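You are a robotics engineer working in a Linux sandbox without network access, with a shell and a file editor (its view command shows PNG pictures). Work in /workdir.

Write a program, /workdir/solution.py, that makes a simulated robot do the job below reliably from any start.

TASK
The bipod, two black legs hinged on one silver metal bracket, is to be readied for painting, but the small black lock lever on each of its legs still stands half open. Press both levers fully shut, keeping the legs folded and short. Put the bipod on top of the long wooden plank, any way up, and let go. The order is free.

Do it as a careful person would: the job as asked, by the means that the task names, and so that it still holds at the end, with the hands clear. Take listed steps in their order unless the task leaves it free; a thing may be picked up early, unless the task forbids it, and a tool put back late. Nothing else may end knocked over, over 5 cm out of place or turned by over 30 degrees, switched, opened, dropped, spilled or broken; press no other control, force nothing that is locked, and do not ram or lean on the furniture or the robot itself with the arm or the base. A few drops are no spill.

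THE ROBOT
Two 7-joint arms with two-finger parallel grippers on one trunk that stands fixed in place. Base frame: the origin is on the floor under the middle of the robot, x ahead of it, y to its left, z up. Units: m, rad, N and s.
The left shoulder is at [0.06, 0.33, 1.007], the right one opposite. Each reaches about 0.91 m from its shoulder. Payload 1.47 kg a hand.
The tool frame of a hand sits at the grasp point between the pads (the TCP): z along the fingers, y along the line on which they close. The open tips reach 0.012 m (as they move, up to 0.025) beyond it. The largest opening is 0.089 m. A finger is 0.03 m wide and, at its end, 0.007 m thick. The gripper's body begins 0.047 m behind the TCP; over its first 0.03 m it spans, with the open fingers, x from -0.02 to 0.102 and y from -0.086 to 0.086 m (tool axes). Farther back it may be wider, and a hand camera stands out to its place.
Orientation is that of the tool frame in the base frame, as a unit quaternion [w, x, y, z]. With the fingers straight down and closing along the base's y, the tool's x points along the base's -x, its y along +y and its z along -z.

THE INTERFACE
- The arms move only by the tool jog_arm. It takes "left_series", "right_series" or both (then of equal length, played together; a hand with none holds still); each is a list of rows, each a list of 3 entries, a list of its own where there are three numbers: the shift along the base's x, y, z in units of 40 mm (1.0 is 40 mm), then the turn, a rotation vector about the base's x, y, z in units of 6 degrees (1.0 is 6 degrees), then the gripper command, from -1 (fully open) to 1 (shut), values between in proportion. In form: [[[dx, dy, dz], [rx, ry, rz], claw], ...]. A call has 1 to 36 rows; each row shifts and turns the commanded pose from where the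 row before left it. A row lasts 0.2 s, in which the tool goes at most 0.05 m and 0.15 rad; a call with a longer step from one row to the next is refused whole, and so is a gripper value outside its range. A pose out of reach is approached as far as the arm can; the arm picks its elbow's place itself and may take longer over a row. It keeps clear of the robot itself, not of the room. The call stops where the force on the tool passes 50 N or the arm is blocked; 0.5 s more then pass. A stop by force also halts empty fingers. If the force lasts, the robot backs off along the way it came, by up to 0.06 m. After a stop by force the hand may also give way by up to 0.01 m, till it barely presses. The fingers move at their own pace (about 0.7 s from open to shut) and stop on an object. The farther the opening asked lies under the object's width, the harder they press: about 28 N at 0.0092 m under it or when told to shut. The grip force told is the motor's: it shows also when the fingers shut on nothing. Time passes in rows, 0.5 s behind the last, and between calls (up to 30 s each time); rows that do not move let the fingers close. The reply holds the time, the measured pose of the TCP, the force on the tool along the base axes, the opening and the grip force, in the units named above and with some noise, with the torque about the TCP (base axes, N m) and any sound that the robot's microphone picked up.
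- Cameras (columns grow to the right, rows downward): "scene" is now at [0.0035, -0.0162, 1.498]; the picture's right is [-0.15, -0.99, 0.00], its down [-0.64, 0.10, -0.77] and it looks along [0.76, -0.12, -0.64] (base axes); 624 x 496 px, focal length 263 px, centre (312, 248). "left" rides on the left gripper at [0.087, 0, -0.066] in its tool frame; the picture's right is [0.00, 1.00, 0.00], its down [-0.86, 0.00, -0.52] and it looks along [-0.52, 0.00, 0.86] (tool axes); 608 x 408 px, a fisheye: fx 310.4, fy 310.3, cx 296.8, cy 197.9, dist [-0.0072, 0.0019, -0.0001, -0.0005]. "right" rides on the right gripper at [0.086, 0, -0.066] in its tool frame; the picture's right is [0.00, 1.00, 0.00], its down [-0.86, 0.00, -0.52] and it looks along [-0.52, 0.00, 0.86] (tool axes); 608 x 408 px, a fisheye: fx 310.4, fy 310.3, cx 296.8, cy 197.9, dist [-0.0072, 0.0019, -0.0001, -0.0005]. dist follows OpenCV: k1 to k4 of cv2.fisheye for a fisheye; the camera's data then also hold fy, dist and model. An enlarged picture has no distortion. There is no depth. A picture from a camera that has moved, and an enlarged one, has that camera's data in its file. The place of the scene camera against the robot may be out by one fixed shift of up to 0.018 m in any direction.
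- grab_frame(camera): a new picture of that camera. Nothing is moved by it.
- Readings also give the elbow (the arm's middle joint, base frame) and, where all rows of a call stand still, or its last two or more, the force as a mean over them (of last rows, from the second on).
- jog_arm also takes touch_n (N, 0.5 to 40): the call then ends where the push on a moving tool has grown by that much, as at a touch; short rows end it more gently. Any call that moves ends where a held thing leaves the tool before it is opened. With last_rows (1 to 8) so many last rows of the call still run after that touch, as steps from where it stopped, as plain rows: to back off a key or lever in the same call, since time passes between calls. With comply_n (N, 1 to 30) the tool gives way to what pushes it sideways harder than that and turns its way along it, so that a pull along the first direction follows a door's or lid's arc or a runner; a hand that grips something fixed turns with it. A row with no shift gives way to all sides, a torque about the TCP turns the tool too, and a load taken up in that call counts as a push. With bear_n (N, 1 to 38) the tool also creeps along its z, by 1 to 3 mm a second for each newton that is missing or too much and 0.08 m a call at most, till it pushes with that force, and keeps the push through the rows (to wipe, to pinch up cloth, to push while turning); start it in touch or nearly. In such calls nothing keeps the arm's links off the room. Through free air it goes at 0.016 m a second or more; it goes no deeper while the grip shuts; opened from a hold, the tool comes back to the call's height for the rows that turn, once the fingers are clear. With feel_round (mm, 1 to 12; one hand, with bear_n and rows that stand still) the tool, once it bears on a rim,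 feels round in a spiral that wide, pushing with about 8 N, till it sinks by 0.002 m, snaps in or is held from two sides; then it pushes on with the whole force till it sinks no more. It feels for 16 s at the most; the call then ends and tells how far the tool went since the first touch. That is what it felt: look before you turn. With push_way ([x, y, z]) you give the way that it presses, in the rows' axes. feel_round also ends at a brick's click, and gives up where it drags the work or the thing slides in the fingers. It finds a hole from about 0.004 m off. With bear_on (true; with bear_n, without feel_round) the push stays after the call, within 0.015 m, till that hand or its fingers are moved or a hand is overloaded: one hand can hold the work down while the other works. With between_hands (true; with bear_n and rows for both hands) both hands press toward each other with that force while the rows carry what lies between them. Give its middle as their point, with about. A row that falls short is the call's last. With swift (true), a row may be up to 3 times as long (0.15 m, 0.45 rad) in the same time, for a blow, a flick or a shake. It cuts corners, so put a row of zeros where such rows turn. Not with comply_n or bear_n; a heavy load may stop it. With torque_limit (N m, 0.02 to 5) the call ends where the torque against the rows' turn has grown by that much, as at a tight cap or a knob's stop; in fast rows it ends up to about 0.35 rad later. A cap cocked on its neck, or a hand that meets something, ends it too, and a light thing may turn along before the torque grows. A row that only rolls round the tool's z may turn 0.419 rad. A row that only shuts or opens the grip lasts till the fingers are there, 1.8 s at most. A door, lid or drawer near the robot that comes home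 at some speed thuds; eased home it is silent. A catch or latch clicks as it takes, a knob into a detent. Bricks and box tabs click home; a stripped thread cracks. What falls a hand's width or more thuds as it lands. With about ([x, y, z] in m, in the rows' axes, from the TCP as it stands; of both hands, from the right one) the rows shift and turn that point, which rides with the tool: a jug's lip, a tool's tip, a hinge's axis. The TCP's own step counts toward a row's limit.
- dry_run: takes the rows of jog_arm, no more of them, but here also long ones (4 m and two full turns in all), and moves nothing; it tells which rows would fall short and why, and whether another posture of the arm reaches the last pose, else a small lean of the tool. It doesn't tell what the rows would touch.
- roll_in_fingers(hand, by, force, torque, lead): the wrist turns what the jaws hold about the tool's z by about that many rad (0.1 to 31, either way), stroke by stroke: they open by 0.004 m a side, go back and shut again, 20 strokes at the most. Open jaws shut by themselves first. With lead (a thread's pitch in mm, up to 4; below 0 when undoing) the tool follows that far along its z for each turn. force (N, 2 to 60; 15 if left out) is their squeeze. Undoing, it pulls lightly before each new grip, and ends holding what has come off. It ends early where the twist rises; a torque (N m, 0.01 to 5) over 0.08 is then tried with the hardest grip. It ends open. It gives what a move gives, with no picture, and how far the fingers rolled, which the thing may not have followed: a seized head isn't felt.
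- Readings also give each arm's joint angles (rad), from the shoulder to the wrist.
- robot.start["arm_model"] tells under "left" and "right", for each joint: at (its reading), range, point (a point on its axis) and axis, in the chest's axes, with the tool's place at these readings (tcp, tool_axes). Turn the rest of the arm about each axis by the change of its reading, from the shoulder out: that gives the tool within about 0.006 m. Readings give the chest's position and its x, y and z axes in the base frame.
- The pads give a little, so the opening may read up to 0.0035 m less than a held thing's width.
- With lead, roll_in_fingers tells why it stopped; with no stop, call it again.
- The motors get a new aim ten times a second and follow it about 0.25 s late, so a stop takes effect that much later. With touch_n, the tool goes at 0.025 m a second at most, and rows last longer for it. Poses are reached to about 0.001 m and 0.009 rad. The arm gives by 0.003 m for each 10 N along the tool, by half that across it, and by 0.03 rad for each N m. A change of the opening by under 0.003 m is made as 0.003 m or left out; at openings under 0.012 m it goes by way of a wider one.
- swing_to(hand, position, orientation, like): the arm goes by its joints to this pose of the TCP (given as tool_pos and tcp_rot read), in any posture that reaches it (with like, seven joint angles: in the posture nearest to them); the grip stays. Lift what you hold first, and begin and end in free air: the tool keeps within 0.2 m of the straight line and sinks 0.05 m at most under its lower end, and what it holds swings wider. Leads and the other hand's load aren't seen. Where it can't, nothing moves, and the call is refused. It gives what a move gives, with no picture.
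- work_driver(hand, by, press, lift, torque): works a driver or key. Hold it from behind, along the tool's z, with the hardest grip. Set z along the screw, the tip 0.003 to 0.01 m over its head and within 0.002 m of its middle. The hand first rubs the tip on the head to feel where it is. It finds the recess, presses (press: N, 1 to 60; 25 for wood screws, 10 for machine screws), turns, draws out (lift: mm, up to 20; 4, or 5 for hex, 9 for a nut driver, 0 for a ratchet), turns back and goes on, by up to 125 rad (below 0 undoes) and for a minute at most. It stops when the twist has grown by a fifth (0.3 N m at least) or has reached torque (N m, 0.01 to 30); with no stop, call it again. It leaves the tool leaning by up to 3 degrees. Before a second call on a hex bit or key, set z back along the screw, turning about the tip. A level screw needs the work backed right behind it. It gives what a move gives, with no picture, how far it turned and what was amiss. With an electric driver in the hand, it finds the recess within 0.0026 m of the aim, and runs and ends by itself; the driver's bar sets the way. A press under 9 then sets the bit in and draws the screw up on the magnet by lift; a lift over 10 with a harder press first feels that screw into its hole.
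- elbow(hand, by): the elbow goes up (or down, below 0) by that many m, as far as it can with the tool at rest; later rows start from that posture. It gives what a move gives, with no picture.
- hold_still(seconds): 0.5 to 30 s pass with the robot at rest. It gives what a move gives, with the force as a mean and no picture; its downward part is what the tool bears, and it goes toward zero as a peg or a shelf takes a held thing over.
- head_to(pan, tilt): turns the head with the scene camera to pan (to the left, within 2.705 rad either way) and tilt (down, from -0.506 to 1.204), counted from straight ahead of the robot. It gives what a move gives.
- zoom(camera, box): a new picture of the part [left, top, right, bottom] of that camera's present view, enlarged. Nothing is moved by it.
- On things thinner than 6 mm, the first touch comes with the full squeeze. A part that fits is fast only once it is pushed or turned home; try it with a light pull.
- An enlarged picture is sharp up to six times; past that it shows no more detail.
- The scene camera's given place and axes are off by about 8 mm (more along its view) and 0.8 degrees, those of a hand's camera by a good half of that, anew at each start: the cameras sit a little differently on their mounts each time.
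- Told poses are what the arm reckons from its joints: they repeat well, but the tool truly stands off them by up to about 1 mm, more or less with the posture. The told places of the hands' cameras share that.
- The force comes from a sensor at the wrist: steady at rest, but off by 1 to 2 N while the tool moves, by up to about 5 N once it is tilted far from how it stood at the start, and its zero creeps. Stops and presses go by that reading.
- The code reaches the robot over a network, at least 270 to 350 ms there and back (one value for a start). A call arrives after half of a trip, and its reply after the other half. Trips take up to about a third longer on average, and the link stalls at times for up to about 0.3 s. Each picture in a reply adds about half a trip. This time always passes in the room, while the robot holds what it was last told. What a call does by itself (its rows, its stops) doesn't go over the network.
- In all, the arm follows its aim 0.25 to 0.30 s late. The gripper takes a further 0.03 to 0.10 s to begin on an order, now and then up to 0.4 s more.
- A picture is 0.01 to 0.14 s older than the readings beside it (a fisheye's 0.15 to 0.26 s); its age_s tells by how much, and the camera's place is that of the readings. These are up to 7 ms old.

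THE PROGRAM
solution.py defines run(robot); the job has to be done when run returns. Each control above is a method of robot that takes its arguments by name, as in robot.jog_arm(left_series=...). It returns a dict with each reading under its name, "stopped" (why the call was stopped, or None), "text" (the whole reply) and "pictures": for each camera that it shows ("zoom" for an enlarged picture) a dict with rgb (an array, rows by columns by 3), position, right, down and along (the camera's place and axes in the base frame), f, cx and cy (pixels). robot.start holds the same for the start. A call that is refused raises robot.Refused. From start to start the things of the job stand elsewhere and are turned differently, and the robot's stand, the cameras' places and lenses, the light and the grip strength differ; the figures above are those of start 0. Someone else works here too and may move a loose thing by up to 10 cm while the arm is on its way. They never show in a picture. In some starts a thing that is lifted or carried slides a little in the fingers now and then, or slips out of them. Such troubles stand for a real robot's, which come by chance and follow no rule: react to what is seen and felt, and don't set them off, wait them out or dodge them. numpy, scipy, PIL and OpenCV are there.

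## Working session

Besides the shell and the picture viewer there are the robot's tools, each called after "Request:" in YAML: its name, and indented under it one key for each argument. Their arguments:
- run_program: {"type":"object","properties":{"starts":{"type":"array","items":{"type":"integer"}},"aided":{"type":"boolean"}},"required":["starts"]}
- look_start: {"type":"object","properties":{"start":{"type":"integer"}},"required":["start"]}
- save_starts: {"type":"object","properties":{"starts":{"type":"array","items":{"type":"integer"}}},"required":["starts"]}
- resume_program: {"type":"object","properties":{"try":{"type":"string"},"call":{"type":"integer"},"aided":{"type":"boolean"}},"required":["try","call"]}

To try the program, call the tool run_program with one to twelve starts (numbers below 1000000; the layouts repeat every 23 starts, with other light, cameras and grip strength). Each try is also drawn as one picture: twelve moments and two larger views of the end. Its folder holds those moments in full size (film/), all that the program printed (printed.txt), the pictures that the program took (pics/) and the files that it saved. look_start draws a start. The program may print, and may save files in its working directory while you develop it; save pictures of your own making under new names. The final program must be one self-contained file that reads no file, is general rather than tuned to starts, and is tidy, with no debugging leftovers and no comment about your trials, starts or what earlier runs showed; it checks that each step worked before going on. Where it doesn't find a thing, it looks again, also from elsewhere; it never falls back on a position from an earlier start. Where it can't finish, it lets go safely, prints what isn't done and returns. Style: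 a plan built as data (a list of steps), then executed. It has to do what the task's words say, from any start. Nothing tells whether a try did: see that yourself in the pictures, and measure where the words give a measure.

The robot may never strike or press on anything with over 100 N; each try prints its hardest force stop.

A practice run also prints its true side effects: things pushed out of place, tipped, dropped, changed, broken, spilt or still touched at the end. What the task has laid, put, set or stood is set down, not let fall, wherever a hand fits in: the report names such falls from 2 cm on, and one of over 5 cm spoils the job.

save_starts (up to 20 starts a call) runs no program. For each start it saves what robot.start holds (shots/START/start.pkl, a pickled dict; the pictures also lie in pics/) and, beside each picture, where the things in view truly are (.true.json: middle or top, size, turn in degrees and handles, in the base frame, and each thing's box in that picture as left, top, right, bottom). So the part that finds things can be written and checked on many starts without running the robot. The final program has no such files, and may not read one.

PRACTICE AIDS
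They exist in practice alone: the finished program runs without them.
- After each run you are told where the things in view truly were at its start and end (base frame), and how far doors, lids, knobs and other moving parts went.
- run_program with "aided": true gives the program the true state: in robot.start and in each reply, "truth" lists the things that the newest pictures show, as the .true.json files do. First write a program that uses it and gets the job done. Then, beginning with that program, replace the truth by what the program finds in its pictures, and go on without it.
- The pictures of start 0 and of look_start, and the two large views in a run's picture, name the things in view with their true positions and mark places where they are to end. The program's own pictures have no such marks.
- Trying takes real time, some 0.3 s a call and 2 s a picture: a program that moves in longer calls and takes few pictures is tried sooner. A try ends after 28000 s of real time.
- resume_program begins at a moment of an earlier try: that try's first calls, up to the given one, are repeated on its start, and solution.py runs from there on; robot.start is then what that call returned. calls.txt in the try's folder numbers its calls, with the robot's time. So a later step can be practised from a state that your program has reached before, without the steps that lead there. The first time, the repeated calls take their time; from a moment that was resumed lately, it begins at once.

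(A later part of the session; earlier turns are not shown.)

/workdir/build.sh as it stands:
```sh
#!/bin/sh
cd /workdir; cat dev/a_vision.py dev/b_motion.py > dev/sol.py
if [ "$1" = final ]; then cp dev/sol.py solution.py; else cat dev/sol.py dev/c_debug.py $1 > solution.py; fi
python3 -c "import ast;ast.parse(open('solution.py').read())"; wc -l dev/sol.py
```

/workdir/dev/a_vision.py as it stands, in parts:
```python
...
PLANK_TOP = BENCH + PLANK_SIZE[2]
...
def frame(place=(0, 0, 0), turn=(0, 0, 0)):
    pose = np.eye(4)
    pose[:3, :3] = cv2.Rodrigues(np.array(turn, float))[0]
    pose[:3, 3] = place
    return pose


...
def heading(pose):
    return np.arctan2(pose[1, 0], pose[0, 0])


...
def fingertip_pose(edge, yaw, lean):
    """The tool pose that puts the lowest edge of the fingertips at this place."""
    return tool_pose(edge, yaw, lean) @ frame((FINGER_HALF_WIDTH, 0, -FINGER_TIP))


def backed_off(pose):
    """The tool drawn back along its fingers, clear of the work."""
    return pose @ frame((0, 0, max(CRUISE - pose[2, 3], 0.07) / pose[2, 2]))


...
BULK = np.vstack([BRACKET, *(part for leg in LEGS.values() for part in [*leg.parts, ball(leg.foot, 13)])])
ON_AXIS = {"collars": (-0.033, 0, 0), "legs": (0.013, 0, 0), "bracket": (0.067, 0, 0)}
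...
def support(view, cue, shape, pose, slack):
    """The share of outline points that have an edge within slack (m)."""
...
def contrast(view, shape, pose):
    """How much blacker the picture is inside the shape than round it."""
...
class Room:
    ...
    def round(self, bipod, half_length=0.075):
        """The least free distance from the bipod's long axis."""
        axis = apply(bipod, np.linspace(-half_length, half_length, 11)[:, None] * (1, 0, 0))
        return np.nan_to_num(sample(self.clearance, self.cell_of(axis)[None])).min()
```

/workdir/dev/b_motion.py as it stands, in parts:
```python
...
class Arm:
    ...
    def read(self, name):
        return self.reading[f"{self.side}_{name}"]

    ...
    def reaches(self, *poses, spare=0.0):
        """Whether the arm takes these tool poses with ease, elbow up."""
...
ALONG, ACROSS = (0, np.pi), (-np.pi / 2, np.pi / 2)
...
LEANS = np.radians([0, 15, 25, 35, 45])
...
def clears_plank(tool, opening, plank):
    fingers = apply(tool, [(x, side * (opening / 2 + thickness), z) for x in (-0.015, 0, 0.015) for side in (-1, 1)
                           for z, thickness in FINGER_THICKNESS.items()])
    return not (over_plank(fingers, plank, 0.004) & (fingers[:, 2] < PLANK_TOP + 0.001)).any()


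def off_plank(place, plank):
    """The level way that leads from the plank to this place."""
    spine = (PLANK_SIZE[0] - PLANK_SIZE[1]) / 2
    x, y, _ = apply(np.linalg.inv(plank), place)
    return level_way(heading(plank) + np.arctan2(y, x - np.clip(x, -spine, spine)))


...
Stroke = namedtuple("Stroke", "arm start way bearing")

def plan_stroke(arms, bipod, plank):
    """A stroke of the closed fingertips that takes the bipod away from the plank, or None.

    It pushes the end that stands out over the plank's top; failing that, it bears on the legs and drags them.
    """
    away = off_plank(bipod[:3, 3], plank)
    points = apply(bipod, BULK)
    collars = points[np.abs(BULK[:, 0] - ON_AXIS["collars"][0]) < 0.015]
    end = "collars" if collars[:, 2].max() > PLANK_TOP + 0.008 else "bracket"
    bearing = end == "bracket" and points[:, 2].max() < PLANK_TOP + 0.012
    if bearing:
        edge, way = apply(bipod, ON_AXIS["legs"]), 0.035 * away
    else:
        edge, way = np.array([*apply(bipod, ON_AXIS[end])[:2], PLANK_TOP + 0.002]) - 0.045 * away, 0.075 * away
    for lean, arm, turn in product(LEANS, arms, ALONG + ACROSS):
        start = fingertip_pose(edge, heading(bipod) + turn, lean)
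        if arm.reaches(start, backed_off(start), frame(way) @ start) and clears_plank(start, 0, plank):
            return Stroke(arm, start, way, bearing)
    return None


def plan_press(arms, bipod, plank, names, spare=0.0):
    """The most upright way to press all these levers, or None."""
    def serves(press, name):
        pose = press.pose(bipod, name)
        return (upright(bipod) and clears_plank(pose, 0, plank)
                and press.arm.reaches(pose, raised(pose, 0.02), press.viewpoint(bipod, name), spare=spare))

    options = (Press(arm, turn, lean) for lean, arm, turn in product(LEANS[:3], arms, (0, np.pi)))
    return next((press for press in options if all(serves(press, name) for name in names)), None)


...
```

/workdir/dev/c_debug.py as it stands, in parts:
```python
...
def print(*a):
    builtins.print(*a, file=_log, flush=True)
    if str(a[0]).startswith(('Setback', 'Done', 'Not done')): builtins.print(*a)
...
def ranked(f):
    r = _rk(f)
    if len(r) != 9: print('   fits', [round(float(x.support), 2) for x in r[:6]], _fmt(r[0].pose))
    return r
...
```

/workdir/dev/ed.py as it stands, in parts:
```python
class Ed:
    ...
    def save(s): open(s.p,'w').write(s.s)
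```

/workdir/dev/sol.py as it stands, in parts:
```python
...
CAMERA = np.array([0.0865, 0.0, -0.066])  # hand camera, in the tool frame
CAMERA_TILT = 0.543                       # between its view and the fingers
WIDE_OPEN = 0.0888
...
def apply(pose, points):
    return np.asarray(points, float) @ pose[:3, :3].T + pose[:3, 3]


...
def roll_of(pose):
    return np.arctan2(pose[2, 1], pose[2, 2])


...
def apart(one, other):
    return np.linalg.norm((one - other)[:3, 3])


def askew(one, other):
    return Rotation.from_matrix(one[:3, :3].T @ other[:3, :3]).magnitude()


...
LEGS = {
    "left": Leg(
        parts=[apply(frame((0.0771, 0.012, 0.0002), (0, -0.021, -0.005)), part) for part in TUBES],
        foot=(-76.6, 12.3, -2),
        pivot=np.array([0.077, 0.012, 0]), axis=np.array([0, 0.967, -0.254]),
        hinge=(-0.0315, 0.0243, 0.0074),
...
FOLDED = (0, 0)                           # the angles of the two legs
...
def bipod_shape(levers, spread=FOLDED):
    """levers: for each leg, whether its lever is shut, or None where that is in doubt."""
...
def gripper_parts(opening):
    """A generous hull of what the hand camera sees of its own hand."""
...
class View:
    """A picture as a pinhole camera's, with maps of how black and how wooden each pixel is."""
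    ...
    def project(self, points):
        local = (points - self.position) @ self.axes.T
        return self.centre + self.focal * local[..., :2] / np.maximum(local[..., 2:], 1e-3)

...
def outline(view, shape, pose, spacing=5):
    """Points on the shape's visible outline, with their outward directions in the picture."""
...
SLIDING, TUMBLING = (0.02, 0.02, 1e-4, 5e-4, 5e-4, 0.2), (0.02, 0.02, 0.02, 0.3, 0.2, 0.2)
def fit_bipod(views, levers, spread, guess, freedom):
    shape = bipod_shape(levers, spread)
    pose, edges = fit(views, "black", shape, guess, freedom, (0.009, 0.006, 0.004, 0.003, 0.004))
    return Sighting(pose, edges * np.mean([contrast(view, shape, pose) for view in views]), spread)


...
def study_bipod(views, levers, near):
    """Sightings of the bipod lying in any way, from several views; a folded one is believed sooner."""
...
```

```bash
cd /workdir && sed -i "s/    if len(r) != 9: print('   fits'/    if len(r) not in (0, 9): print('   fits'/" dev/c_debug.py && cat dev/t_study.py && ls runs/016_start46 && cat log.sh && cat dev/x_drop.py
```

```text
import sys,glob,pickle,time; sys.path.insert(0,'/workdir/dev')
from sol import *
from multiprocessing import Pool
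cv2.setNumThreads(1)
def load(f):
    d=pickle.load(open(f,'rb')); return d,[View(s['wide'],s['corr'],[apply(s['tool'],p) for p in gripper_parts(WIDE_OPEN)]) for s in d['shots']]
def one(f):
    d,vs=load(f); P=d['pose']; t=time.time()
    F=study_bipod(vs,dict.fromkeys(LEGS,True),P[:3,3])
    if not F: return f+' none'
    b=F[0]; wrong=[x.support for x in F if askew(x.pose,P)>0.7 or apart(x.pose,P)>0.02]
    legs=[d['truth'].get(n+' bipod leg',{}).get('now',0) for n in LEGS]
    other=max(x.support for x in F if (x.spread==FOLDED)!=(b.spread==FOLDED))
    return '%s roll %4.0f legs %5.1f %5.1f | best %.2f off %4.1f %3.0f %s | wrong %.2f | other spread %.2f | %.1fs'%(f[14:-4],np.degrees(roll_of(P)),*legs,b.support,apart(b.pose,P)*1000,np.degrees(askew(b.pose,P)),b.spread,max(wrong+[0]),other,time.time()-t)
FILES=[f for f in sorted(glob.glob('runs/015_start*/study*.pkl')) if not ('79' in f and int(f[-6:-4]) not in (1,10,20,23,24)) and not ('73' in f and int(f[-6:-4]) in (2,3,7,8,9,10,11))]
if len(sys.argv)>1: FILES=sys.argv[1:]
if __name__=='__main__':
    with Pool() as p:
        for l in p.imap(one,FILES): print(l,flush=True)
calls.txt
debug.txt
film
film.png
pics
printed.txt
solution.py
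study01.pkl
study02.pkl
study03.pkl
study04.pkl
study05.pkl
study06.pkl
study07.pkl
study08.pkl
study09.pkl
study10.pkl
study11.pkl
study12.pkl
study13.pkl
study14.pkl
study15.pkl
study16.pkl
study17.pkl
study18.pkl
study19.pkl
#!/bin/sh
for d in "$@"; do echo "=== $d"; grep -E 'Setback|Done|Not done|leg |mismatch|shift|grasp|hear' $d/debug.txt | sed -e 's/ q \[[^]]*\]//' -e 's/stopped in row \([0-9]*\).*the  /stop\1 /' -e 's/lilt=[^ ]* //; s/rilt=[^ ]* //' | cut -c1-130; done


# ======== experiment: let it fall at the plank's edge again and again, and recover with the real plan
def drive(robot, job, plan):
    setbacks = Counter()
    for _ in range(30):
        step = next((step for step in plan if not step.done(job)), None)
        if step is None: return True, sum(setbacks.values())
        if setbacks[step.goal] >= min(step.setbacks, 4): break
        print(f"Step: {step.goal}")
        if not attempt(robot, partial(step.action, job)):
            setbacks[step.goal] += 1; attempt(robot, job.recover)
    attempt(robot, job.recover)
    return False, sum(setbacks.values())
def run(robot):
    job = Job(robot); rng = np.random.default_rng(int(abs(sum(robot.start['left_tool_pos'])) * 1e5))
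    print('Done?', drive(robot, job, PLAN[:-2]))
    for k in range(N_DROPS):
        try:
            plank = job.plank; side = np.sign(apply(np.linalg.inv(plank), (0.66, 0.3, 0.8))[1]) * 1
            off, turn, along = rng.uniform(0.038, 0.062), rng.normal(0, 0.3), rng.uniform(-0.08, 0.08)
            goals = [put(job.bipod, apply(plank, (along, side * off, 0.01)), heading(plank) + turn + h) for h in (0, np.pi)]
            grasp, goal = next((g, q) for g in grasps(job.arms, job.bipod, plank) for q in goals if can_carry(g, job.bipod, q))
            print('TRICK', k, '%.3f %.0f' % (off, np.degrees(turn)))
            job.pick_up(grasp, PLANK_TOP); arm = grasp.arm
            job.carry(arm, grasp.pose(goal)); arm.grip(0.08); arm.grip(0)
            if arm.read('grip_width') > 0.01: arm.grip(0.08); arm.loaded = False; job.last_seen['bipod'] = goal[:3, 3]; arm.move(backed_off(arm.pose))
        except (Setback, robot.Refused, StopIteration) as e:
            print('  trick failed', repr(e))
        _last.clear(); job.recover()
        drive(robot, job, PLAN[:3]); first = _last.get('P')
        ok, n = drive(robot, job, PLAN[:-1])
        rel = lambda P: 'none' if P is None else _fmt(np.linalg.inv(job.plank if job.plank is not None else plank) @ P)
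        print('Done?', k, ok, n, rel(first), '->', rel(_last.get('P')), [_truth.get(a + ' bipod leg', {}).get('now') for a in LEGS])
        if not ok: return
N_DROPS = 4
```

```bash
cd /workdir && cat > dev/t_study2.py <<'E'
import sys,glob,pickle,time; sys.path.insert(0,'/workdir/dev')
from sol import *
from multiprocessing import Pool
cv2.setNumThreads(1)
def load(f):
    d=pickle.load(open(f,'rb')); vs=[]
    for pic,pos,axes in d['views']:
        A=np.array([pic[a] for a in ("right","down","along")]); R=axes.T@np.linalg.inv(A.T)
        C=np.eye(4); C[:3,:3]=R; C[:3,3]=pos-R@np.array(pic['position'])
        # tool pose from camera
        T=np.eye(4); y=axes[0]; c,s=np.cos(CAMERA_TILT),np.sin(CAMERA_TILT)
        x=-c*axes[1]-s*axes[2]; z=-s*axes[1]+c*axes[2]
        T[:3,:3]=np.array([x,y,z]).T; T[:3,3]=pos-T[:3,:3]@CAMERA
        vs.append(View(pic,C,[apply(T,p) for p in gripper_parts(WIDE_OPEN)]))
    return d,vs
def overlay(v,poses,out=None,levers=dict.fromkeys(LEGS,True),half=130):
    im=np.nan_to_num(np.clip(v.rgb,0,1.2)/1.2)**0.6*255; im=im.astype(np.uint8).copy()
    c=v.project(poses[0][:3,3]).astype(int); S=2
    im=cv2.resize(im,None,fx=S,fy=S,interpolation=cv2.INTER_CUBIC)
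    for P,col in zip(poses,[(0,255,0),(255,0,0)]):
        pts,_=outline(v,bipod_shape(levers),P,3)
        for p in v.project(apply(P,pts)): cv2.circle(im,tuple(((p+0.5)*S).astype(int)),1,col,-1)
    im=cv2.copyMakeBorder(im,half*S,half*S,half*S,half*S,0)
    return im[c[1]*S:c[1]*S+2*half*S,c[0]*S:c[0]*S+2*half*S]
def one(f):
    d,vs=load(f); P=d['pose']; t=time.time()
    if P is None: return f+' no truth'
    F=study_bipod(vs,d['levers'],d['near'])
    if not F: return f+' none'
    b=F[0]; wrong=[x.support for x in F if askew(x.pose,P)>0.7 or apart(x.pose,P)>0.02]
    legs=[d['truth'].get(n+' bipod leg',{}).get('now',0) for n in LEGS]
    tr=fit_bipod(vs,d['levers'],FOLDED,P,TUMBLING)
    return '%s roll %4.0f legs %5.1f %5.1f | best %.2f off %4.1f %3.0f %s | wrong %.2f | from truth %.2f %4.1f %3.0f | %.1fs'%(f[9:-4],np.degrees(roll_of(P)),*legs,b.support,apart(b.pose,P)*1000,np.degrees(askew(b.pose,P)),b.spread,max(wrong+[0]),tr.support,apart(tr.pose,P)*1000,np.degrees(askew(tr.pose,P)),time.time()-t)
FILES=sorted(glob.glob('runs/016_start*/study*.pkl'))
if __name__=='__main__':
    if len(sys.argv)>1: FILES=sys.argv[1:]
    with Pool() as p:
        for l in p.imap(one,FILES): print(l,flush=True)
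E
./build.sh; time python3 dev/t_study2.py
```

```text
1181 dev/sol.py
start46/study01 roll  -10 legs  -2.2  -3.0 | best 0.64 off  1.1   2 (0, 0) | wrong 0.43 | from truth 0.64  1.1   1 | 7.0s
start46/study02 roll   -4 legs  -2.9  -2.2 | best 0.57 off  1.9   5 (0, 0) | wrong 0.46 | from truth 0.57  1.8   6 | 5.8s
start46/study03 roll   -4 legs  -3.0  -2.4 | best 0.61 off  0.7   2 (0, 0) | wrong 0.43 | from truth 0.60  0.7   2 | 5.7s
start46/study04 roll   74 legs  -3.0  -2.9 | best 0.60 off  3.5  12 (0, 0) | wrong 0.46 | from truth 0.58  3.2  13 | 5.7s
start46/study05 roll -179 legs  -2.0  -3.0 | best 0.75 off  1.8   1 (0, 0) | wrong 0.52 | from truth 0.75  1.8   1 | 5.8s
start46/study06 roll -180 legs  -2.6  -3.0 | best 0.56 off  4.7 154 (0, 0) | wrong 0.56 | from truth 0.52  2.5   5 | 7.8s
start46/study07 roll -180 legs  -2.6  -3.0 | best 0.36 off 24.8  79 (0, 0) | wrong 0.36 | from truth 0.30  1.9   1 | 6.3s
start46/study08 roll -180 legs  -2.6  -3.0 | best 0.34 off 23.1  78 (0, 0) | wrong 0.34 | from truth 0.30  2.2   3 | 5.6s
start46/study09 roll -180 legs  -2.6  -3.0 | best 0.10 off 524.5 113 (0, 0) | wrong 0.10 | from truth 0.00  0.0   0 | 3.6s
start46/study10 roll -180 legs  -2.6  -3.0 | best 0.32 off  1.7   1 (0, 0) | wrong 0.30 | from truth 0.31  1.9   1 | 5.2s
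runs/016_start46/study11.pkl no truth
runs/016_start46/study12.pkl no truth
runs/016_start46/study13.pkl no truth
runs/016_start46/study14.pkl no truth
runs/016_start46/study15.pkl no truth
start46/study16 roll -180 legs  -2.6  -3.0 | best 0.08 off 415.8  99 (0, 0) | wrong 0.08 | from truth -0.00  0.0   0 | 5.2s
start46/study17 roll -180 legs  -2.6  -3.0 | best 0.36 off 29.1 157 (0, 0) | wrong 0.36 | from truth 0.25  1.7   2 | 8.4s
start46/study18 roll -180 legs  -2.6  -3.0 | best 0.33 off 49.7 111 (0, 0) | wrong 0.33 | from truth 0.31  2.8   3 | 5.7s
start46/study19 roll -179 legs  -2.6  -3.0 | best 0.35 off  3.0  13 (0, 0) | wrong 0.33 | from truth 0.34  2.9   6 | 5.8s
start50/study01 roll   41 legs  -3.0  -3.0 | best 0.45 off  5.5 171 (0, 0) | wrong 0.45 | from truth 0.35  8.7  16 | 6.0s
start50/study02 roll   94 legs  -3.0  -3.0 | best 0.90 off  0.9   1 (0, 0) | wrong 0.45 | from truth 0.90  0.9   1 | 5.7s
start50/study03 roll    5 legs  -2.8  -0.1 | best 0.55 off  4.3   5 (0, 0) | wrong 0.35 | from truth 0.55  4.0   6 | 6.0s
start50/study04 roll    5 legs  -2.8   0.1 | best 0.72 off  3.4   6 (0, 0) | wrong 0.46 | from truth 0.71  3.5   5 | 5.7s
start50/study05 roll   -4 legs  -3.0  -2.3 | best 0.55 off  2.3   1 (0, 0) | wrong 0.35 | from truth 0.55  2.3   1 | 5.7s
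start50/study06 roll   -4 legs  -3.0  -2.3 | best 0.55 off  2.1   2 (0, 0) | wrong 0.34 | from truth 0.55  2.2   1 | 6.0s
start50/study07 roll   57 legs  -3.0  -2.9 | best 0.53 off  3.8  10 (0, 0) | wrong 0.42 | from truth 0.50  3.9  11 | 5.9s
start50/study08 roll   93 legs  -3.0  -3.0 | best 0.84 off  1.2   2 (0, 0) | wrong 0.41 | from truth 0.84  1.3   2 | 5.4s
start50/study09 roll -179 legs  -2.1  -3.0 | best 0.69 off  1.8   2 (0, 0) | wrong 0.51 | from truth 0.66  1.9   1 | 5.6s
start50/study10 roll  179 legs  -3.0  -3.0 | best 0.58 off  1.9   9 (0, 0) | wrong 0.54 | from truth 0.58  1.7   6 | 5.4s
start56/study01 roll  -25 legs  -2.7   9.5 | best 0.32 off 19.7 105 (0, 0) | wrong 0.32 | from truth 0.25  7.9  23 | 6.5s
runs/016_start56/study02.pkl no truth
start56/study03 roll  -25 legs  -2.7   9.5 | best 0.61 off 11.0  23 (-0.05, 0.25) | wrong 0.43 | from truth 0.30  8.0  23 | 5.7s
start56/study04 roll  -25 legs  -2.7   9.5 | best 0.59 off 10.1  21 (-0.05, 0.25) | wrong 0.44 | from truth 0.31  9.7  22 | 5.6s
start56/study05 roll  -68 legs  -3.0  -3.0 | best 0.81 off  2.1   2 (0, 0) | wrong 0.41 | from truth 0.80  2.1   2 | 6.0s
start56/study06 roll  -67 legs  -3.0  -3.0 | best 0.91 off  1.9   1 (0, 0) | wrong 0.51 | from truth 0.91  1.9   1 | 5.4s
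start56/study07 roll  -66 legs  -3.0  -2.9 | best 0.74 off  1.6   2 (0, 0) | wrong 0.56 | from truth 0.74  1.5   2 | 6.1s
start56/study08 roll  -67 legs  -2.8  -2.7 | best 0.66 off  2.9   1 (0, 0) | wrong 0.48 | from truth 0.66  2.9   1 | 9.4s
start56/study09 roll  -67 legs  -2.8  -2.7 | best 0.65 off  2.6   2 (0, 0) | wrong 0.52 | from truth 0.65  2.3   0 | 6.1s
start56/study10 roll  -67 legs  -2.8  -2.7 | best 0.63 off  1.6   3 (0, 0) | wrong 0.44 | from truth 0.63  1.6   3 | 5.3s
start56/study11 roll  -67 legs  -2.8  -2.7 | best 0.65 off  1.2   3 (0, 0) | wrong 0.48 | from truth 0.65  1.1   4 | 5.3s
start56/study12 roll  -67 legs  -2.8  -2.7 | best 0.66 off  1.3   3 (0, 0) | wrong 0.47 | from truth 0.65  1.3   3 | 5.8s
start57/study01 roll  -72 legs  -3.0  -0.8 | best 0.49 off  5.7  27 (0, 0) | wrong 0.48 | from truth 0.50  9.7  22 | 6.4s
start57/study02 roll  -72 legs  -3.0  -0.8 | best 0.55 off  6.9  25 (0, 0) | wrong 0.55 | from truth 0.55  7.0  24 | 5.8s
start57/study03 roll  -69 legs  -3.0  -2.0 | best 0.74 off  1.1   2 (0, 0) | wrong 0.54 | from truth 0.74  1.1   2 | 6.0s
start57/study04 roll  -69 legs  -3.0  -2.2 | best 0.86 off  1.4   2 (0, 0) | wrong 0.55 | from truth 0.85  1.4   2 | 5.7s
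start57/study05 roll  -68 legs  -2.9  -2.4 | best 0.94 off  1.9   2 (0, 0) | wrong 0.59 | from truth 0.94  1.9   2 | 6.3s
start57/study06 roll -180 legs  -2.5  -3.0 | best 0.69 off  2.5   1 (0, 0) | wrong 0.47 | from truth 0.69  2.5   1 | 5.4s
start57/study07 roll -180 legs  -2.5  -3.0 | best 0.56 off  2.9   5 (0, 0) | wrong 0.51 | from truth 0.54  2.8   2 | 5.9s
start57/study08 roll  179 legs  -2.9  -3.0 | best 0.62 off  3.4   4 (0, 0) | wrong 0.56 | from truth 0.63  3.6   3 | 5.2s
real	2m12.177s
user	4m18.657s
sys	0m1.282s
```

```bash
cd /workdir && cat > dev/t_show2.py <<'E'
from t_study2 import *
from PIL import Image
rows=[]
for f in sys.argv[1:]:
    d,vs=load(f); F=study_bipod(vs,d['levers'],d['near'])
    ims=[overlay(v,[d['pose']]+([F[0].pose] if 0 else [])) for v in vs]
    while len(ims)<3: ims.append(0*ims[0])
    rows.append(np.hstack(ims))
    sh=bipod_shape(d['levers'])
    print(f,[ (round(support(v,'black',sh,d['pose'],0.002),2),round(contrast(v,sh,d['pose']),2)) for v in vs],[ (round(support(v,'black',sh,F[0].pose,0.002),2),round(contrast(v,sh,F[0].pose),2)) for v in vs])
Image.fromarray(np.vstack(rows)).save('/tmp/ov.png')
E
cd dev && python3 t_show2.py ../runs/016_start46/study07.pkl ../runs/016_start46/study18.pkl
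```

```text
../runs/016_start46/study07.pkl [(0.39, np.float64(0.59)), (0.41, np.float64(0.67)), (0.47, np.float64(0.58))] [(0.71, np.float64(0.57)), (0.5, np.float64(0.56)), (0.71, np.float64(0.58))]
../runs/016_start46/study18.pkl [(0.39, np.float64(0.58)), (0.51, np.float64(0.66)), (0.57, np.float64(0.58))] [(0.74, np.float64(0.61)), (0.53, np.float64(0.42)), (0.61, np.float64(0.58))]
```

View /tmp/ov.png

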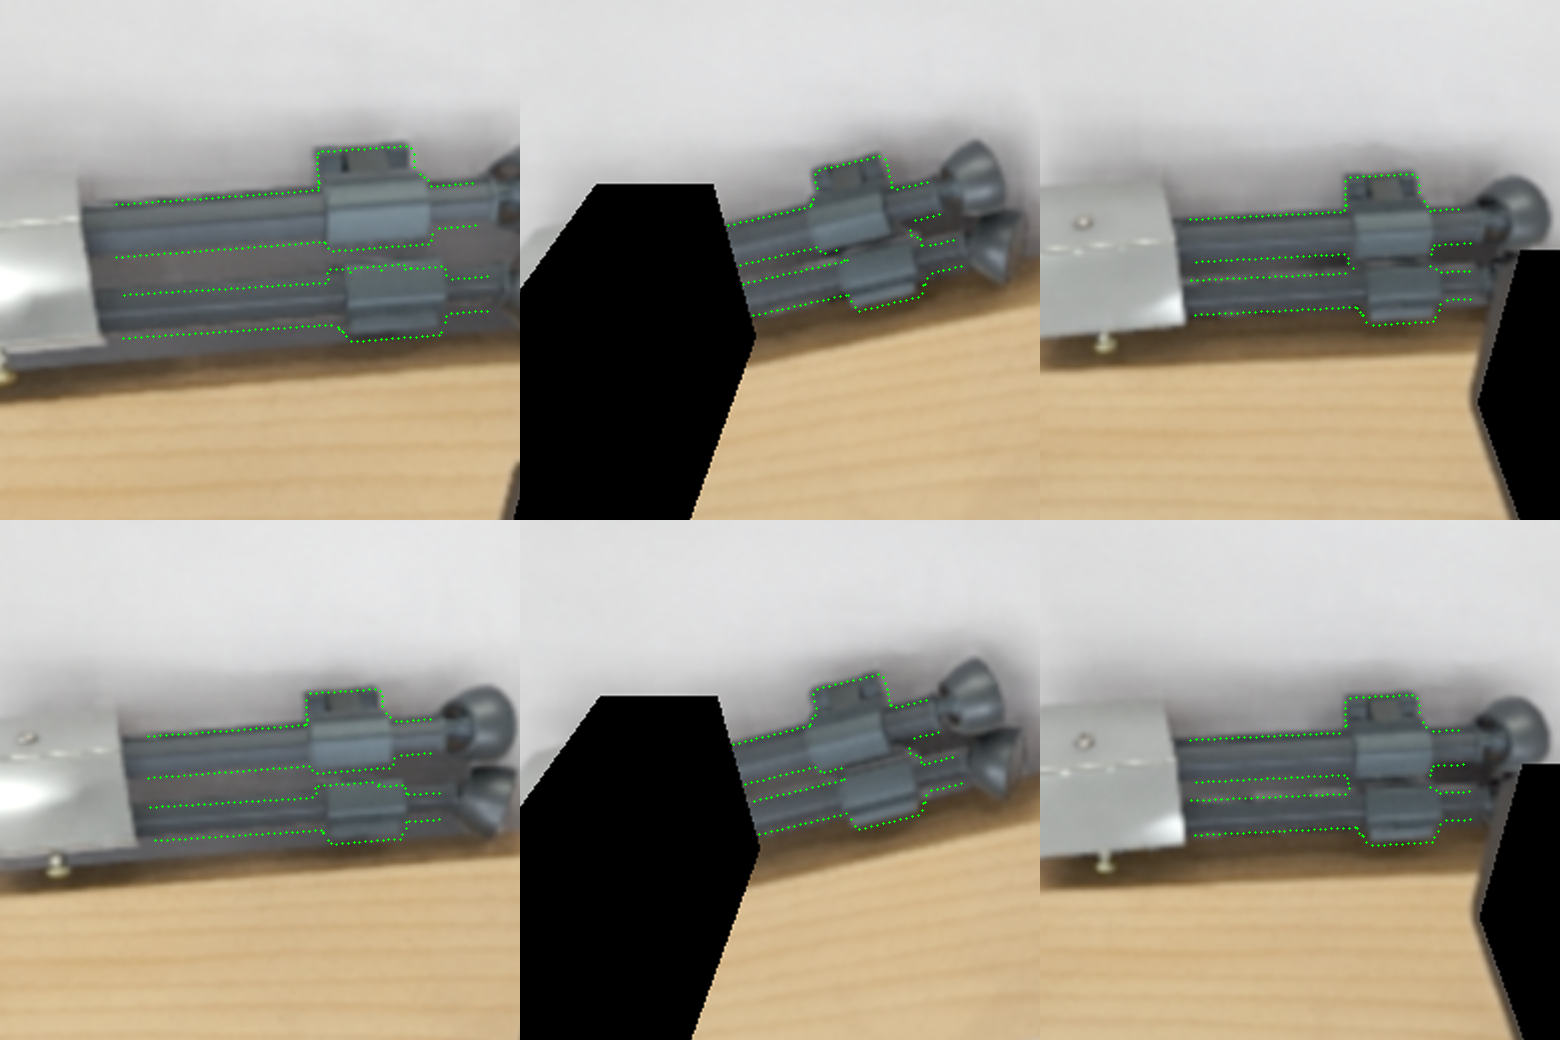

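```bash
cd /workdir && awk '/TRICK 3/{f=1} f' runs/016_start46/debug.txt | sed -e 's/ q \[[^]]*\]//' -e 's/lblg.*//' | grep -v '^    t' | cut -c1-200 | head -60; echo ======; awk '/TRICK 3/{f=1} f' runs/016_start56/debug.txt | sed -e 's/ q \[[^]]*\]//' | grep -v '^    t' | cut -c1-200 | head -30
```

```text
TRICK 3 0.052 -35
  grasp right 0 0 0 0.004 height 0.8380000000000001
   fits [0.63, 0.26, 0.13] (0.589 -0.190 0.860 yaw 113 roll 177 pitch 6)
   fits [0.81, 0.28, 0.15] (0.590 -0.190 0.860 yaw 113 roll 177 pitch 6)
  glance 0.81 true on plank axes (-0.025 0.000 0.023 yaw -0 roll -180 pitch 4) seen off 1.7 mm 4 deg (0, 0) lbl=-2.6 lilt=0.0 llll=0.0 rbl=-3.0 rilt=0.0 rlll=0.0
Step: find the plank
   fits [1.0, 1.0, 0.71, 0.71] (0.579 -0.168 0.838 yaw 113 roll 0 pitch 0)
  plank (0.579 -0.168 0.838 yaw 113 roll 0 pitch 0) [0.579, -0.168, 0.819] -67.0 head fix [ 0.006 -0.003 -0.009]
Step: find the bipod
   fits [0.26, 0.23, 0.21, 0.16, 0.14, 0.05] (0.651 -0.153 0.853 yaw -69 roll -0 pitch 0)
   fits [0.29, 0.25, 0.24, 0.23, 0.15, 0.08] (0.653 -0.186 0.815 yaw -72 roll -0 pitch -0)
  glance 0.29 true on plank axes (-0.011 -0.075 -0.015 yaw -1 roll -180 pitch 4) seen off 38.3 mm 176 deg (0, 0) lbl=-2.6 lilt=0.0 llll=0.0 rbl=-3.0 rilt=0.0 rlll=0.0
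   fits [0.35, 0.31, 0.3, 0.3, 0.3, 0.29] (0.658 -0.157 0.847 yaw 112 roll -101 pitch 5)
   fits [0.35, 0.33, 0.31, 0.31, 0.3, 0.3] (0.658 -0.157 0.847 yaw 112 roll -101 pitch 5)
  study07 0.35 true on plank axes (-0.011 -0.075 -0.015 yaw -1 roll -180 pitch 4) seen off 27.1 mm 78 deg (0, 0) lbl=-2.6 lilt=0.0 llll=0.0 rbl=-3.0 rilt=0.0 rlll=0.0
Step: lay the bipod on the plank
  grasp right 0 0 0 0.04 height 0.8380000000000001
   fits [0.31, 0.19, 0.15] (0.640 -0.149 0.847 yaw 120 roll -101 pitch 5)
   fits [0.39, 0.25, 0.22] (0.643 -0.151 0.847 yaw 122 roll -101 pitch 5)
  glance 0.39 true on plank axes (-0.011 -0.075 -0.015 yaw -1 roll -180 pitch 4) seen off 26.4 mm 80 deg (0, 0) lbl=-2.6 lilt=0.0 llll=0.0 rbl=-3.0 rilt=0.0 rlll=0.0
Setback: the bipod no longer lies as it did
Step: find the plank
   fits [0.99, 0.99, 0.71, 0.71] (0.579 -0.167 0.838 yaw 113 roll 0 pitch 0)
  plank (0.579 -0.167 0.838 yaw 113 roll 0 pitch 0) [0.579, -0.168, 0.819] -67.0 head fix [ 0.006 -0.003 -0.009]
Step: find the bipod
   fits [0.25, 0.23, 0.19, 0.18, 0.18, 0.12] (0.671 -0.204 0.853 yaw -73 roll -0 pitch -0)
   fits [0.39, 0.27, 0.26, 0.22, 0.21, 0.18] (0.656 -0.187 0.815 yaw -68 roll -0 pitch -0)
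  glance 0.39 true on plank axes (-0.012 -0.074 -0.015 yaw -1 roll -180 pitch 4) seen off 39.0 mm 176 deg (0, 0) lbl=-2.6 lilt=0.0 llll=0.0 rbl=-3.0 rilt=0.0 rlll=0.0
   fits [0.34, 0.31, 0.3, 0.3, 0.28, 0.27] (0.653 -0.146 0.845 yaw 113 roll -102 pitch 3)
   fits [0.34, 0.33, 0.33, 0.31, 0.3, 0.3] (0.653 -0.146 0.845 yaw 113 roll -102 pitch 3)
  study08 0.34 true on plank axes (-0.012 -0.074 -0.015 yaw -1 roll -180 pitch 4) seen None (0, 0) lbl=-2.6 lilt=0.0 llll=0.0 rbl=-3.0 rilt=0.0 rlll=0.0
   fits [0.18, 0.18, 0.15, 0.13, 0.05, 0.04] (0.273 -0.358 0.853 yaw 85 roll -0 pitch 0)
   fits [0.15, 0.15, 0.12, 0.12, 0.06, 0.04] (0.247 -0.433 0.815 yaw -2 roll -0 pitch -0)
  glance 0.15 true on plank axes (-0.012 -0.074 -0.015 yaw -1 roll -180 pitch 4) seen off 494.8 mm 176 deg (0, 0) lbl=-2.6 lilt=0.0 llll=0.0 rbl=-3.0 rilt=0.0 rlll=0.0
   fits [0.12, 0.1, 0.09, 0.08, 0.07, 0.07] (0.205 -0.427 0.803 yaw -71 roll 96 pitch 13)
   fits [0.12, 0.1, 0.09, 0.09, 0.08, 0.07] (0.205 -0.427 0.803 yaw -71 roll 96 pitch 13)
  study09 0.12 true on plank axes (-0.012 -0.074 -0.015 yaw -1 roll -180 pitch 4) seen None (0, 0) lbl=-2.6 lilt=0.0 llll=0.0 rbl=-3.0 rilt=0.0 rlll=0.0
   fits [0.24, 0.21, 0.19, 0.14, 0.13, 0.08] (0.682 -0.210 0.853 yaw -65 roll -0 pitch -0)
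   fits [0.27, 0.22, 0.19, 0.19, 0.18, 0.15] (0.682 -0.213 0.853 yaw -67 roll -0 pitch -0)
  glance 0.27 true on plank axes (-0.012 -0.074 -0.015 yaw -1 roll -180 pitch 4) seen off 77.5 mm 176 deg (0, 0) lbl=-2.6 lilt=0.0 llll=0.0 rbl=-3.0 rilt=0.0 rlll=0.0
   fits [0.33, 0.33, 0.32, 0.31, 0.31, 0.29] (0.668 -0.184 0.825 yaw -63 roll 25 pitch -0)
   fits [0.33, 0.33, 0.32, 0.31, 0.31, 0.29] (0.668 -0.184 0.825 yaw -63 roll 25 pitch -0)
  study10 0.33 true on plank axes (-0.012 -0.074 -0.015 yaw -1 roll -180 pitch 4) seen None (0, 0) lbl=-2.6 lilt=0.0 llll=0.0 rbl=-3.0 rilt=0.0 rlll=0.0
   fits [0.14, 0.09, 0.08, 0.07, 0.07, 0.0] (0.573 0.856 0.815 yaw -5 roll -0 pitch 0)
   fits [0.14, 0.12, 0.1, 0.06, 0.01, 0.0] (0.566 0.856 0.815 yaw -4 roll -0 pitch 0)
   fits [0.03, 0.03, 0.03, 0.02, 0.02, 0.02] (0.548 0.910 0.825 yaw -127 roll -130 pitch -0)
   fits [0.03, 0.03, 0.03, 0.02, 0.02, 0.02] (0.548 0.910 0.825 yaw -127 roll -130 pitch -0)
   fits [0.15, 0.1, 0.09, 0.08, 0.08, 0.06] (0.283 0.418 0.853 yaw 58 roll 0 pitch 0)
   fits [0.2, 0.11, 0.11, 0.1, 0.07, 0.0] (0.272 0.396 0.815 yaw 57 roll 0 pitch -0)
   fits [0.04, 0.04, 0.03, 0.03, 0.03, 0.03] (0.243 0.454 0.853 yaw -27 roll -169 pitch 11)
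   fits [0.04, 0.04, 0.03, 0.03, 0.03, 0.03] (0.243 0.454 0.853 yaw -27 roll -169 pitch 11)
   fits [0.16, 0.13, 0.09, 0.09, 0.07, 0.05] (0.810 -0.696 0.815 yaw 176 roll -0 pitch 0)
   fits [0.13, 0.09, 0.07, 0.06, 0.05, 0.04] (0.807 -0.696 0.815 yaw 176 roll -0 pitch 0)
   fits [0.28, 0.23, 0.22, 0.2, 0.19, 0.19] (0.932 -0.693 0.857 yaw -130 roll -2 pitch 83)
   fits [0.28, 0.23, 0.22, 0.21, 0.2, 0.19] (0.932 -0.693 0.857 yaw -130 roll -2 pitch 83)
   fits [0.18, 0.17, 0.15, 0.1, 0.1, 0.03] (0.841 -0.781 0.853 yaw -167 roll -0 pitch -0)
   fits [0.29, 0.17, 0.14, 0.08, 0.05, 0.03] (0.784 -0.705 0.815 yaw 3 roll -0 pitch -0)
   fits [0.07, 0.07, 0.06, 0.06, 0.06, 0.06] (0.915 -0.811 0.839 yaw -68 roll -65 pitch -11)
   fits [0.07, 0.07, 0.06, 0.06, 0.06, 0.06] (0.915 -0.811 0.839 yaw -68 roll -65 pitch -11)
   fits [0.19, 0.19, 0.1, 0.07, 0.07, 0.06] (0.469 0.382 0.815 yaw 90 roll -0 pitch 0)
======
TRICK 3 0.057 -7
  grasp left 4 0 45 0.004 height 0.8380000000000001
   fits [0.94, 0.31, 0.3] (0.756 -0.032 0.863 yaw -15 roll -67 pitch 1)
   fits [0.91, 0.34, 0.29] (0.756 -0.033 0.863 yaw -15 roll -67 pitch 1)
  glance 0.91 true on plank axes (0.023 0.000 0.024 yaw -178 roll -66 pitch -1) seen off 1.4 mm 2 deg (0, 0) lbl=-3.0 lilt=-0.0 llll=0.0 rbl=-2.9 rilt=0.0 rlll=-0.0
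Step: find the plank
   fits [1.0, 1.0, 0.66, 0.66] (0.778 -0.040 0.838 yaw 163 roll -0 pitch 0)
  plank (0.778 -0.040 0.838 yaw 163 roll -0 pitch 0) [0.781, -0.041, 0.819] 163.0 head fix [-0.01   0.009 -0.002]
Step: find the bipod
   fits [0.22, 0.18, 0.12, 0.11, 0.1, 0.06] (0.889 -0.009 0.815 yaw -21 roll -0 pitch 0)
   fits [0.19, 0.15, 0.12, 0.12, 0.11, 0.07] (0.888 -0.009 0.815 yaw -22 roll -0 pitch 0)
  glance 0.19 true on plank axes (-0.100 -0.072 -0.014 yaw -172 roll -67 pitch -1) seen off 13.2 mm 68 deg (0, 0) lbl=-2.8 lilt=0.0 llll=0.4 rbl=-2.7 rilt=0.0 rlll=0.0
   fits [0.66, 0.66, 0.66, 0.66, 0.48, 0.47] (0.895 0.000 0.826 yaw -10 roll -68 pitch -1)
   fits [0.66, 0.66, 0.66, 0.66, 0.57, 0.56] (0.895 0.000 0.826 yaw -10 roll -68 pitch -1)
  study08 0.66 true on plank axes (-0.100 -0.072 -0.014 yaw -172 roll -67 pitch -1) seen off 2.9 mm 1 deg (0, 0) lbl=-2.8 lilt=0.0 llll=0.4 rbl=-2.7 rilt=0.0 rlll=0.0
Step: make room for a grip
  stroke None
Setback: there is no way to get at the bipod
Step: find the plank
   fits [1.0, 1.0, 0.66, 0.66] (0.778 -0.040 0.838 yaw 163 roll -0 pitch 0)
  plank (0.778 -0.040 0.838 yaw 163 roll -0 pitch 0) [0.781, -0.041, 0.819] 163.0 head fix [-0.009  0.009 -0.002]
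Step: find the bipod
   fits [0.17, 0.15, 0.13, 0.13, 0.11, 0.04] (0.890 -0.007 0.853 yaw 162 roll 0 pitch -0)
   fits [0.19, 0.15, 0.13, 0.13, 0.08, 0.0] (0.889 -0.012 0.815 yaw -19 roll -0 pitch 0)
  glance 0.19 true on plank axes (-0.099 -0.072 -0.014 yaw -172 roll -67 pitch -1) seen off 14.6 mm 68 deg (0, 0) lbl=-2.8 lilt=0.0 llll=0.4 rbl=-2.7 rilt=0.0 rlll=0.0
   fits [0.65, 0.65, 0.64, 0.64, 0.64, 0.52] (0.895 -0.000 0.826 yaw -10 roll -67 pitch -1)
   fits [0.65, 0.65, 0.64, 0.64, 0.64, 0.54] (0.895 -0.000 0.826 yaw -10 roll -67 pitch -1)
  study09 0.65 true on plank axes (-0.099 -0.072 -0.014 yaw -172 roll -67 pitch -1) seen off 2.3 mm 0 deg (0, 0) lbl=-2.8 lilt=0.0 llll=0.4 rbl=-2.7 rilt=0.0 rlll=0.0
Step: make room for a grip
  stroke None
```

```bash
cd /workdir && cat dev/ed.py && python3 - <<'E'
import sys; sys.path.insert(0,'dev')
from ed import Ed
e=Ed('dev/b_motion.py')
s=open('dev/b_motion.py').read()
a=s.index('def plan_stroke(arms'); b=s.index('def plan_press(')
new='''def plan_stroke(arms, bipod, plank):
    """A stroke of the closed fingertips that takes the bipod away from the plank, or None.

    It pushes an end that stands out over the plank's top; failing that, it bears on the bipod and drags it.
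    """
    away, heights = off_plank(bipod[:3, 3], plank), apply(bipod, BULK)[:, 2] - PLANK_TOP
    collars = np.abs(BULK[:, 0] - ON_AXIS["collars"][0]) < 0.015
    pushes = [(np.array([*apply(bipod, ON_AXIS[end])[:2], PLANK_TOP + 0.002]) - 0.045 * away, 0.075 * away, False)
              for end, excess in (("collars", heights[collars].max() - 0.008), ("bracket", heights.max() - 0.012))
              if excess > 0]
    drags = [(apply(bipod, ON_AXIS[part]), 0.035 * away, True) for part in ("legs", "collars")]
    for (edge, way, bearing), lean, arm, turn in product(pushes + drags, LEANS, arms, ALONG + ACROSS):
        start = fingertip_pose(edge, heading(bipod) + turn, lean)
        if arm.reaches(start, backed_off(start), frame(way) @ start) and clears_plank(start, 0, plank):
            return Stroke(arm, start, way, bearing)
    return None


'''
open('dev/b_motion.py','w').write(s[:a]+new+s[b:])
E
./build.sh
cat > dev/t_chroma.py <<'E'
from t_study2 import *
from PIL import Image
rows=[]
for f in sys.argv[1:]:
    d,vs=load(f); v=vs[2]; c=v.project(d['pose'][:3,3]).astype(int); h=130
    r,g,b=np.moveaxis(v.rgb,-1,0)
    ch=np.clip((b-r)/(b+r+0.05)*4+0.2,0,1)
    mix=np.clip(v.black*0.6+ch*0.6-0.1,0,1)
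    crop=lambda im: cv2.copyMakeBorder(np.nan_to_num(im),h,h,h+60,h+60,0)[c[1]+40:c[1]+2*h-40,c[0]:c[0]+2*h+120]
    rows.append(np.hstack([crop(x) for x in (g**0.6*0.9,v.black,ch,mix)]))
Image.fromarray((np.clip(np.vstack(rows),0,1)*255).astype(np.uint8)).save('/tmp/ov.png')
E
cd dev; python3 t_chroma.py ../runs/016_start46/study0[147].pkl ../runs/016_start50/study{01,10}.pkl ../runs/016_start56/study04.pkl ../runs/016_start57/study0[27].pkl
```

```text
class Ed:
    def __init__(s,p): s.p=p; s.s=open(p).read()
    def rep(s,a,b,n=1):
        assert s.s.count(a)==n,(s.s.count(a),a); s.s=s.s.replace(a,b)
    def span(s,a,b,new):
        i=s.s.index(a); j=s.s.index(b,i); s.s=s.s[:i]+new+s.s[j:]
    def save(s): open(s.p,'w').write(s.s)
1178 dev/sol.py
```

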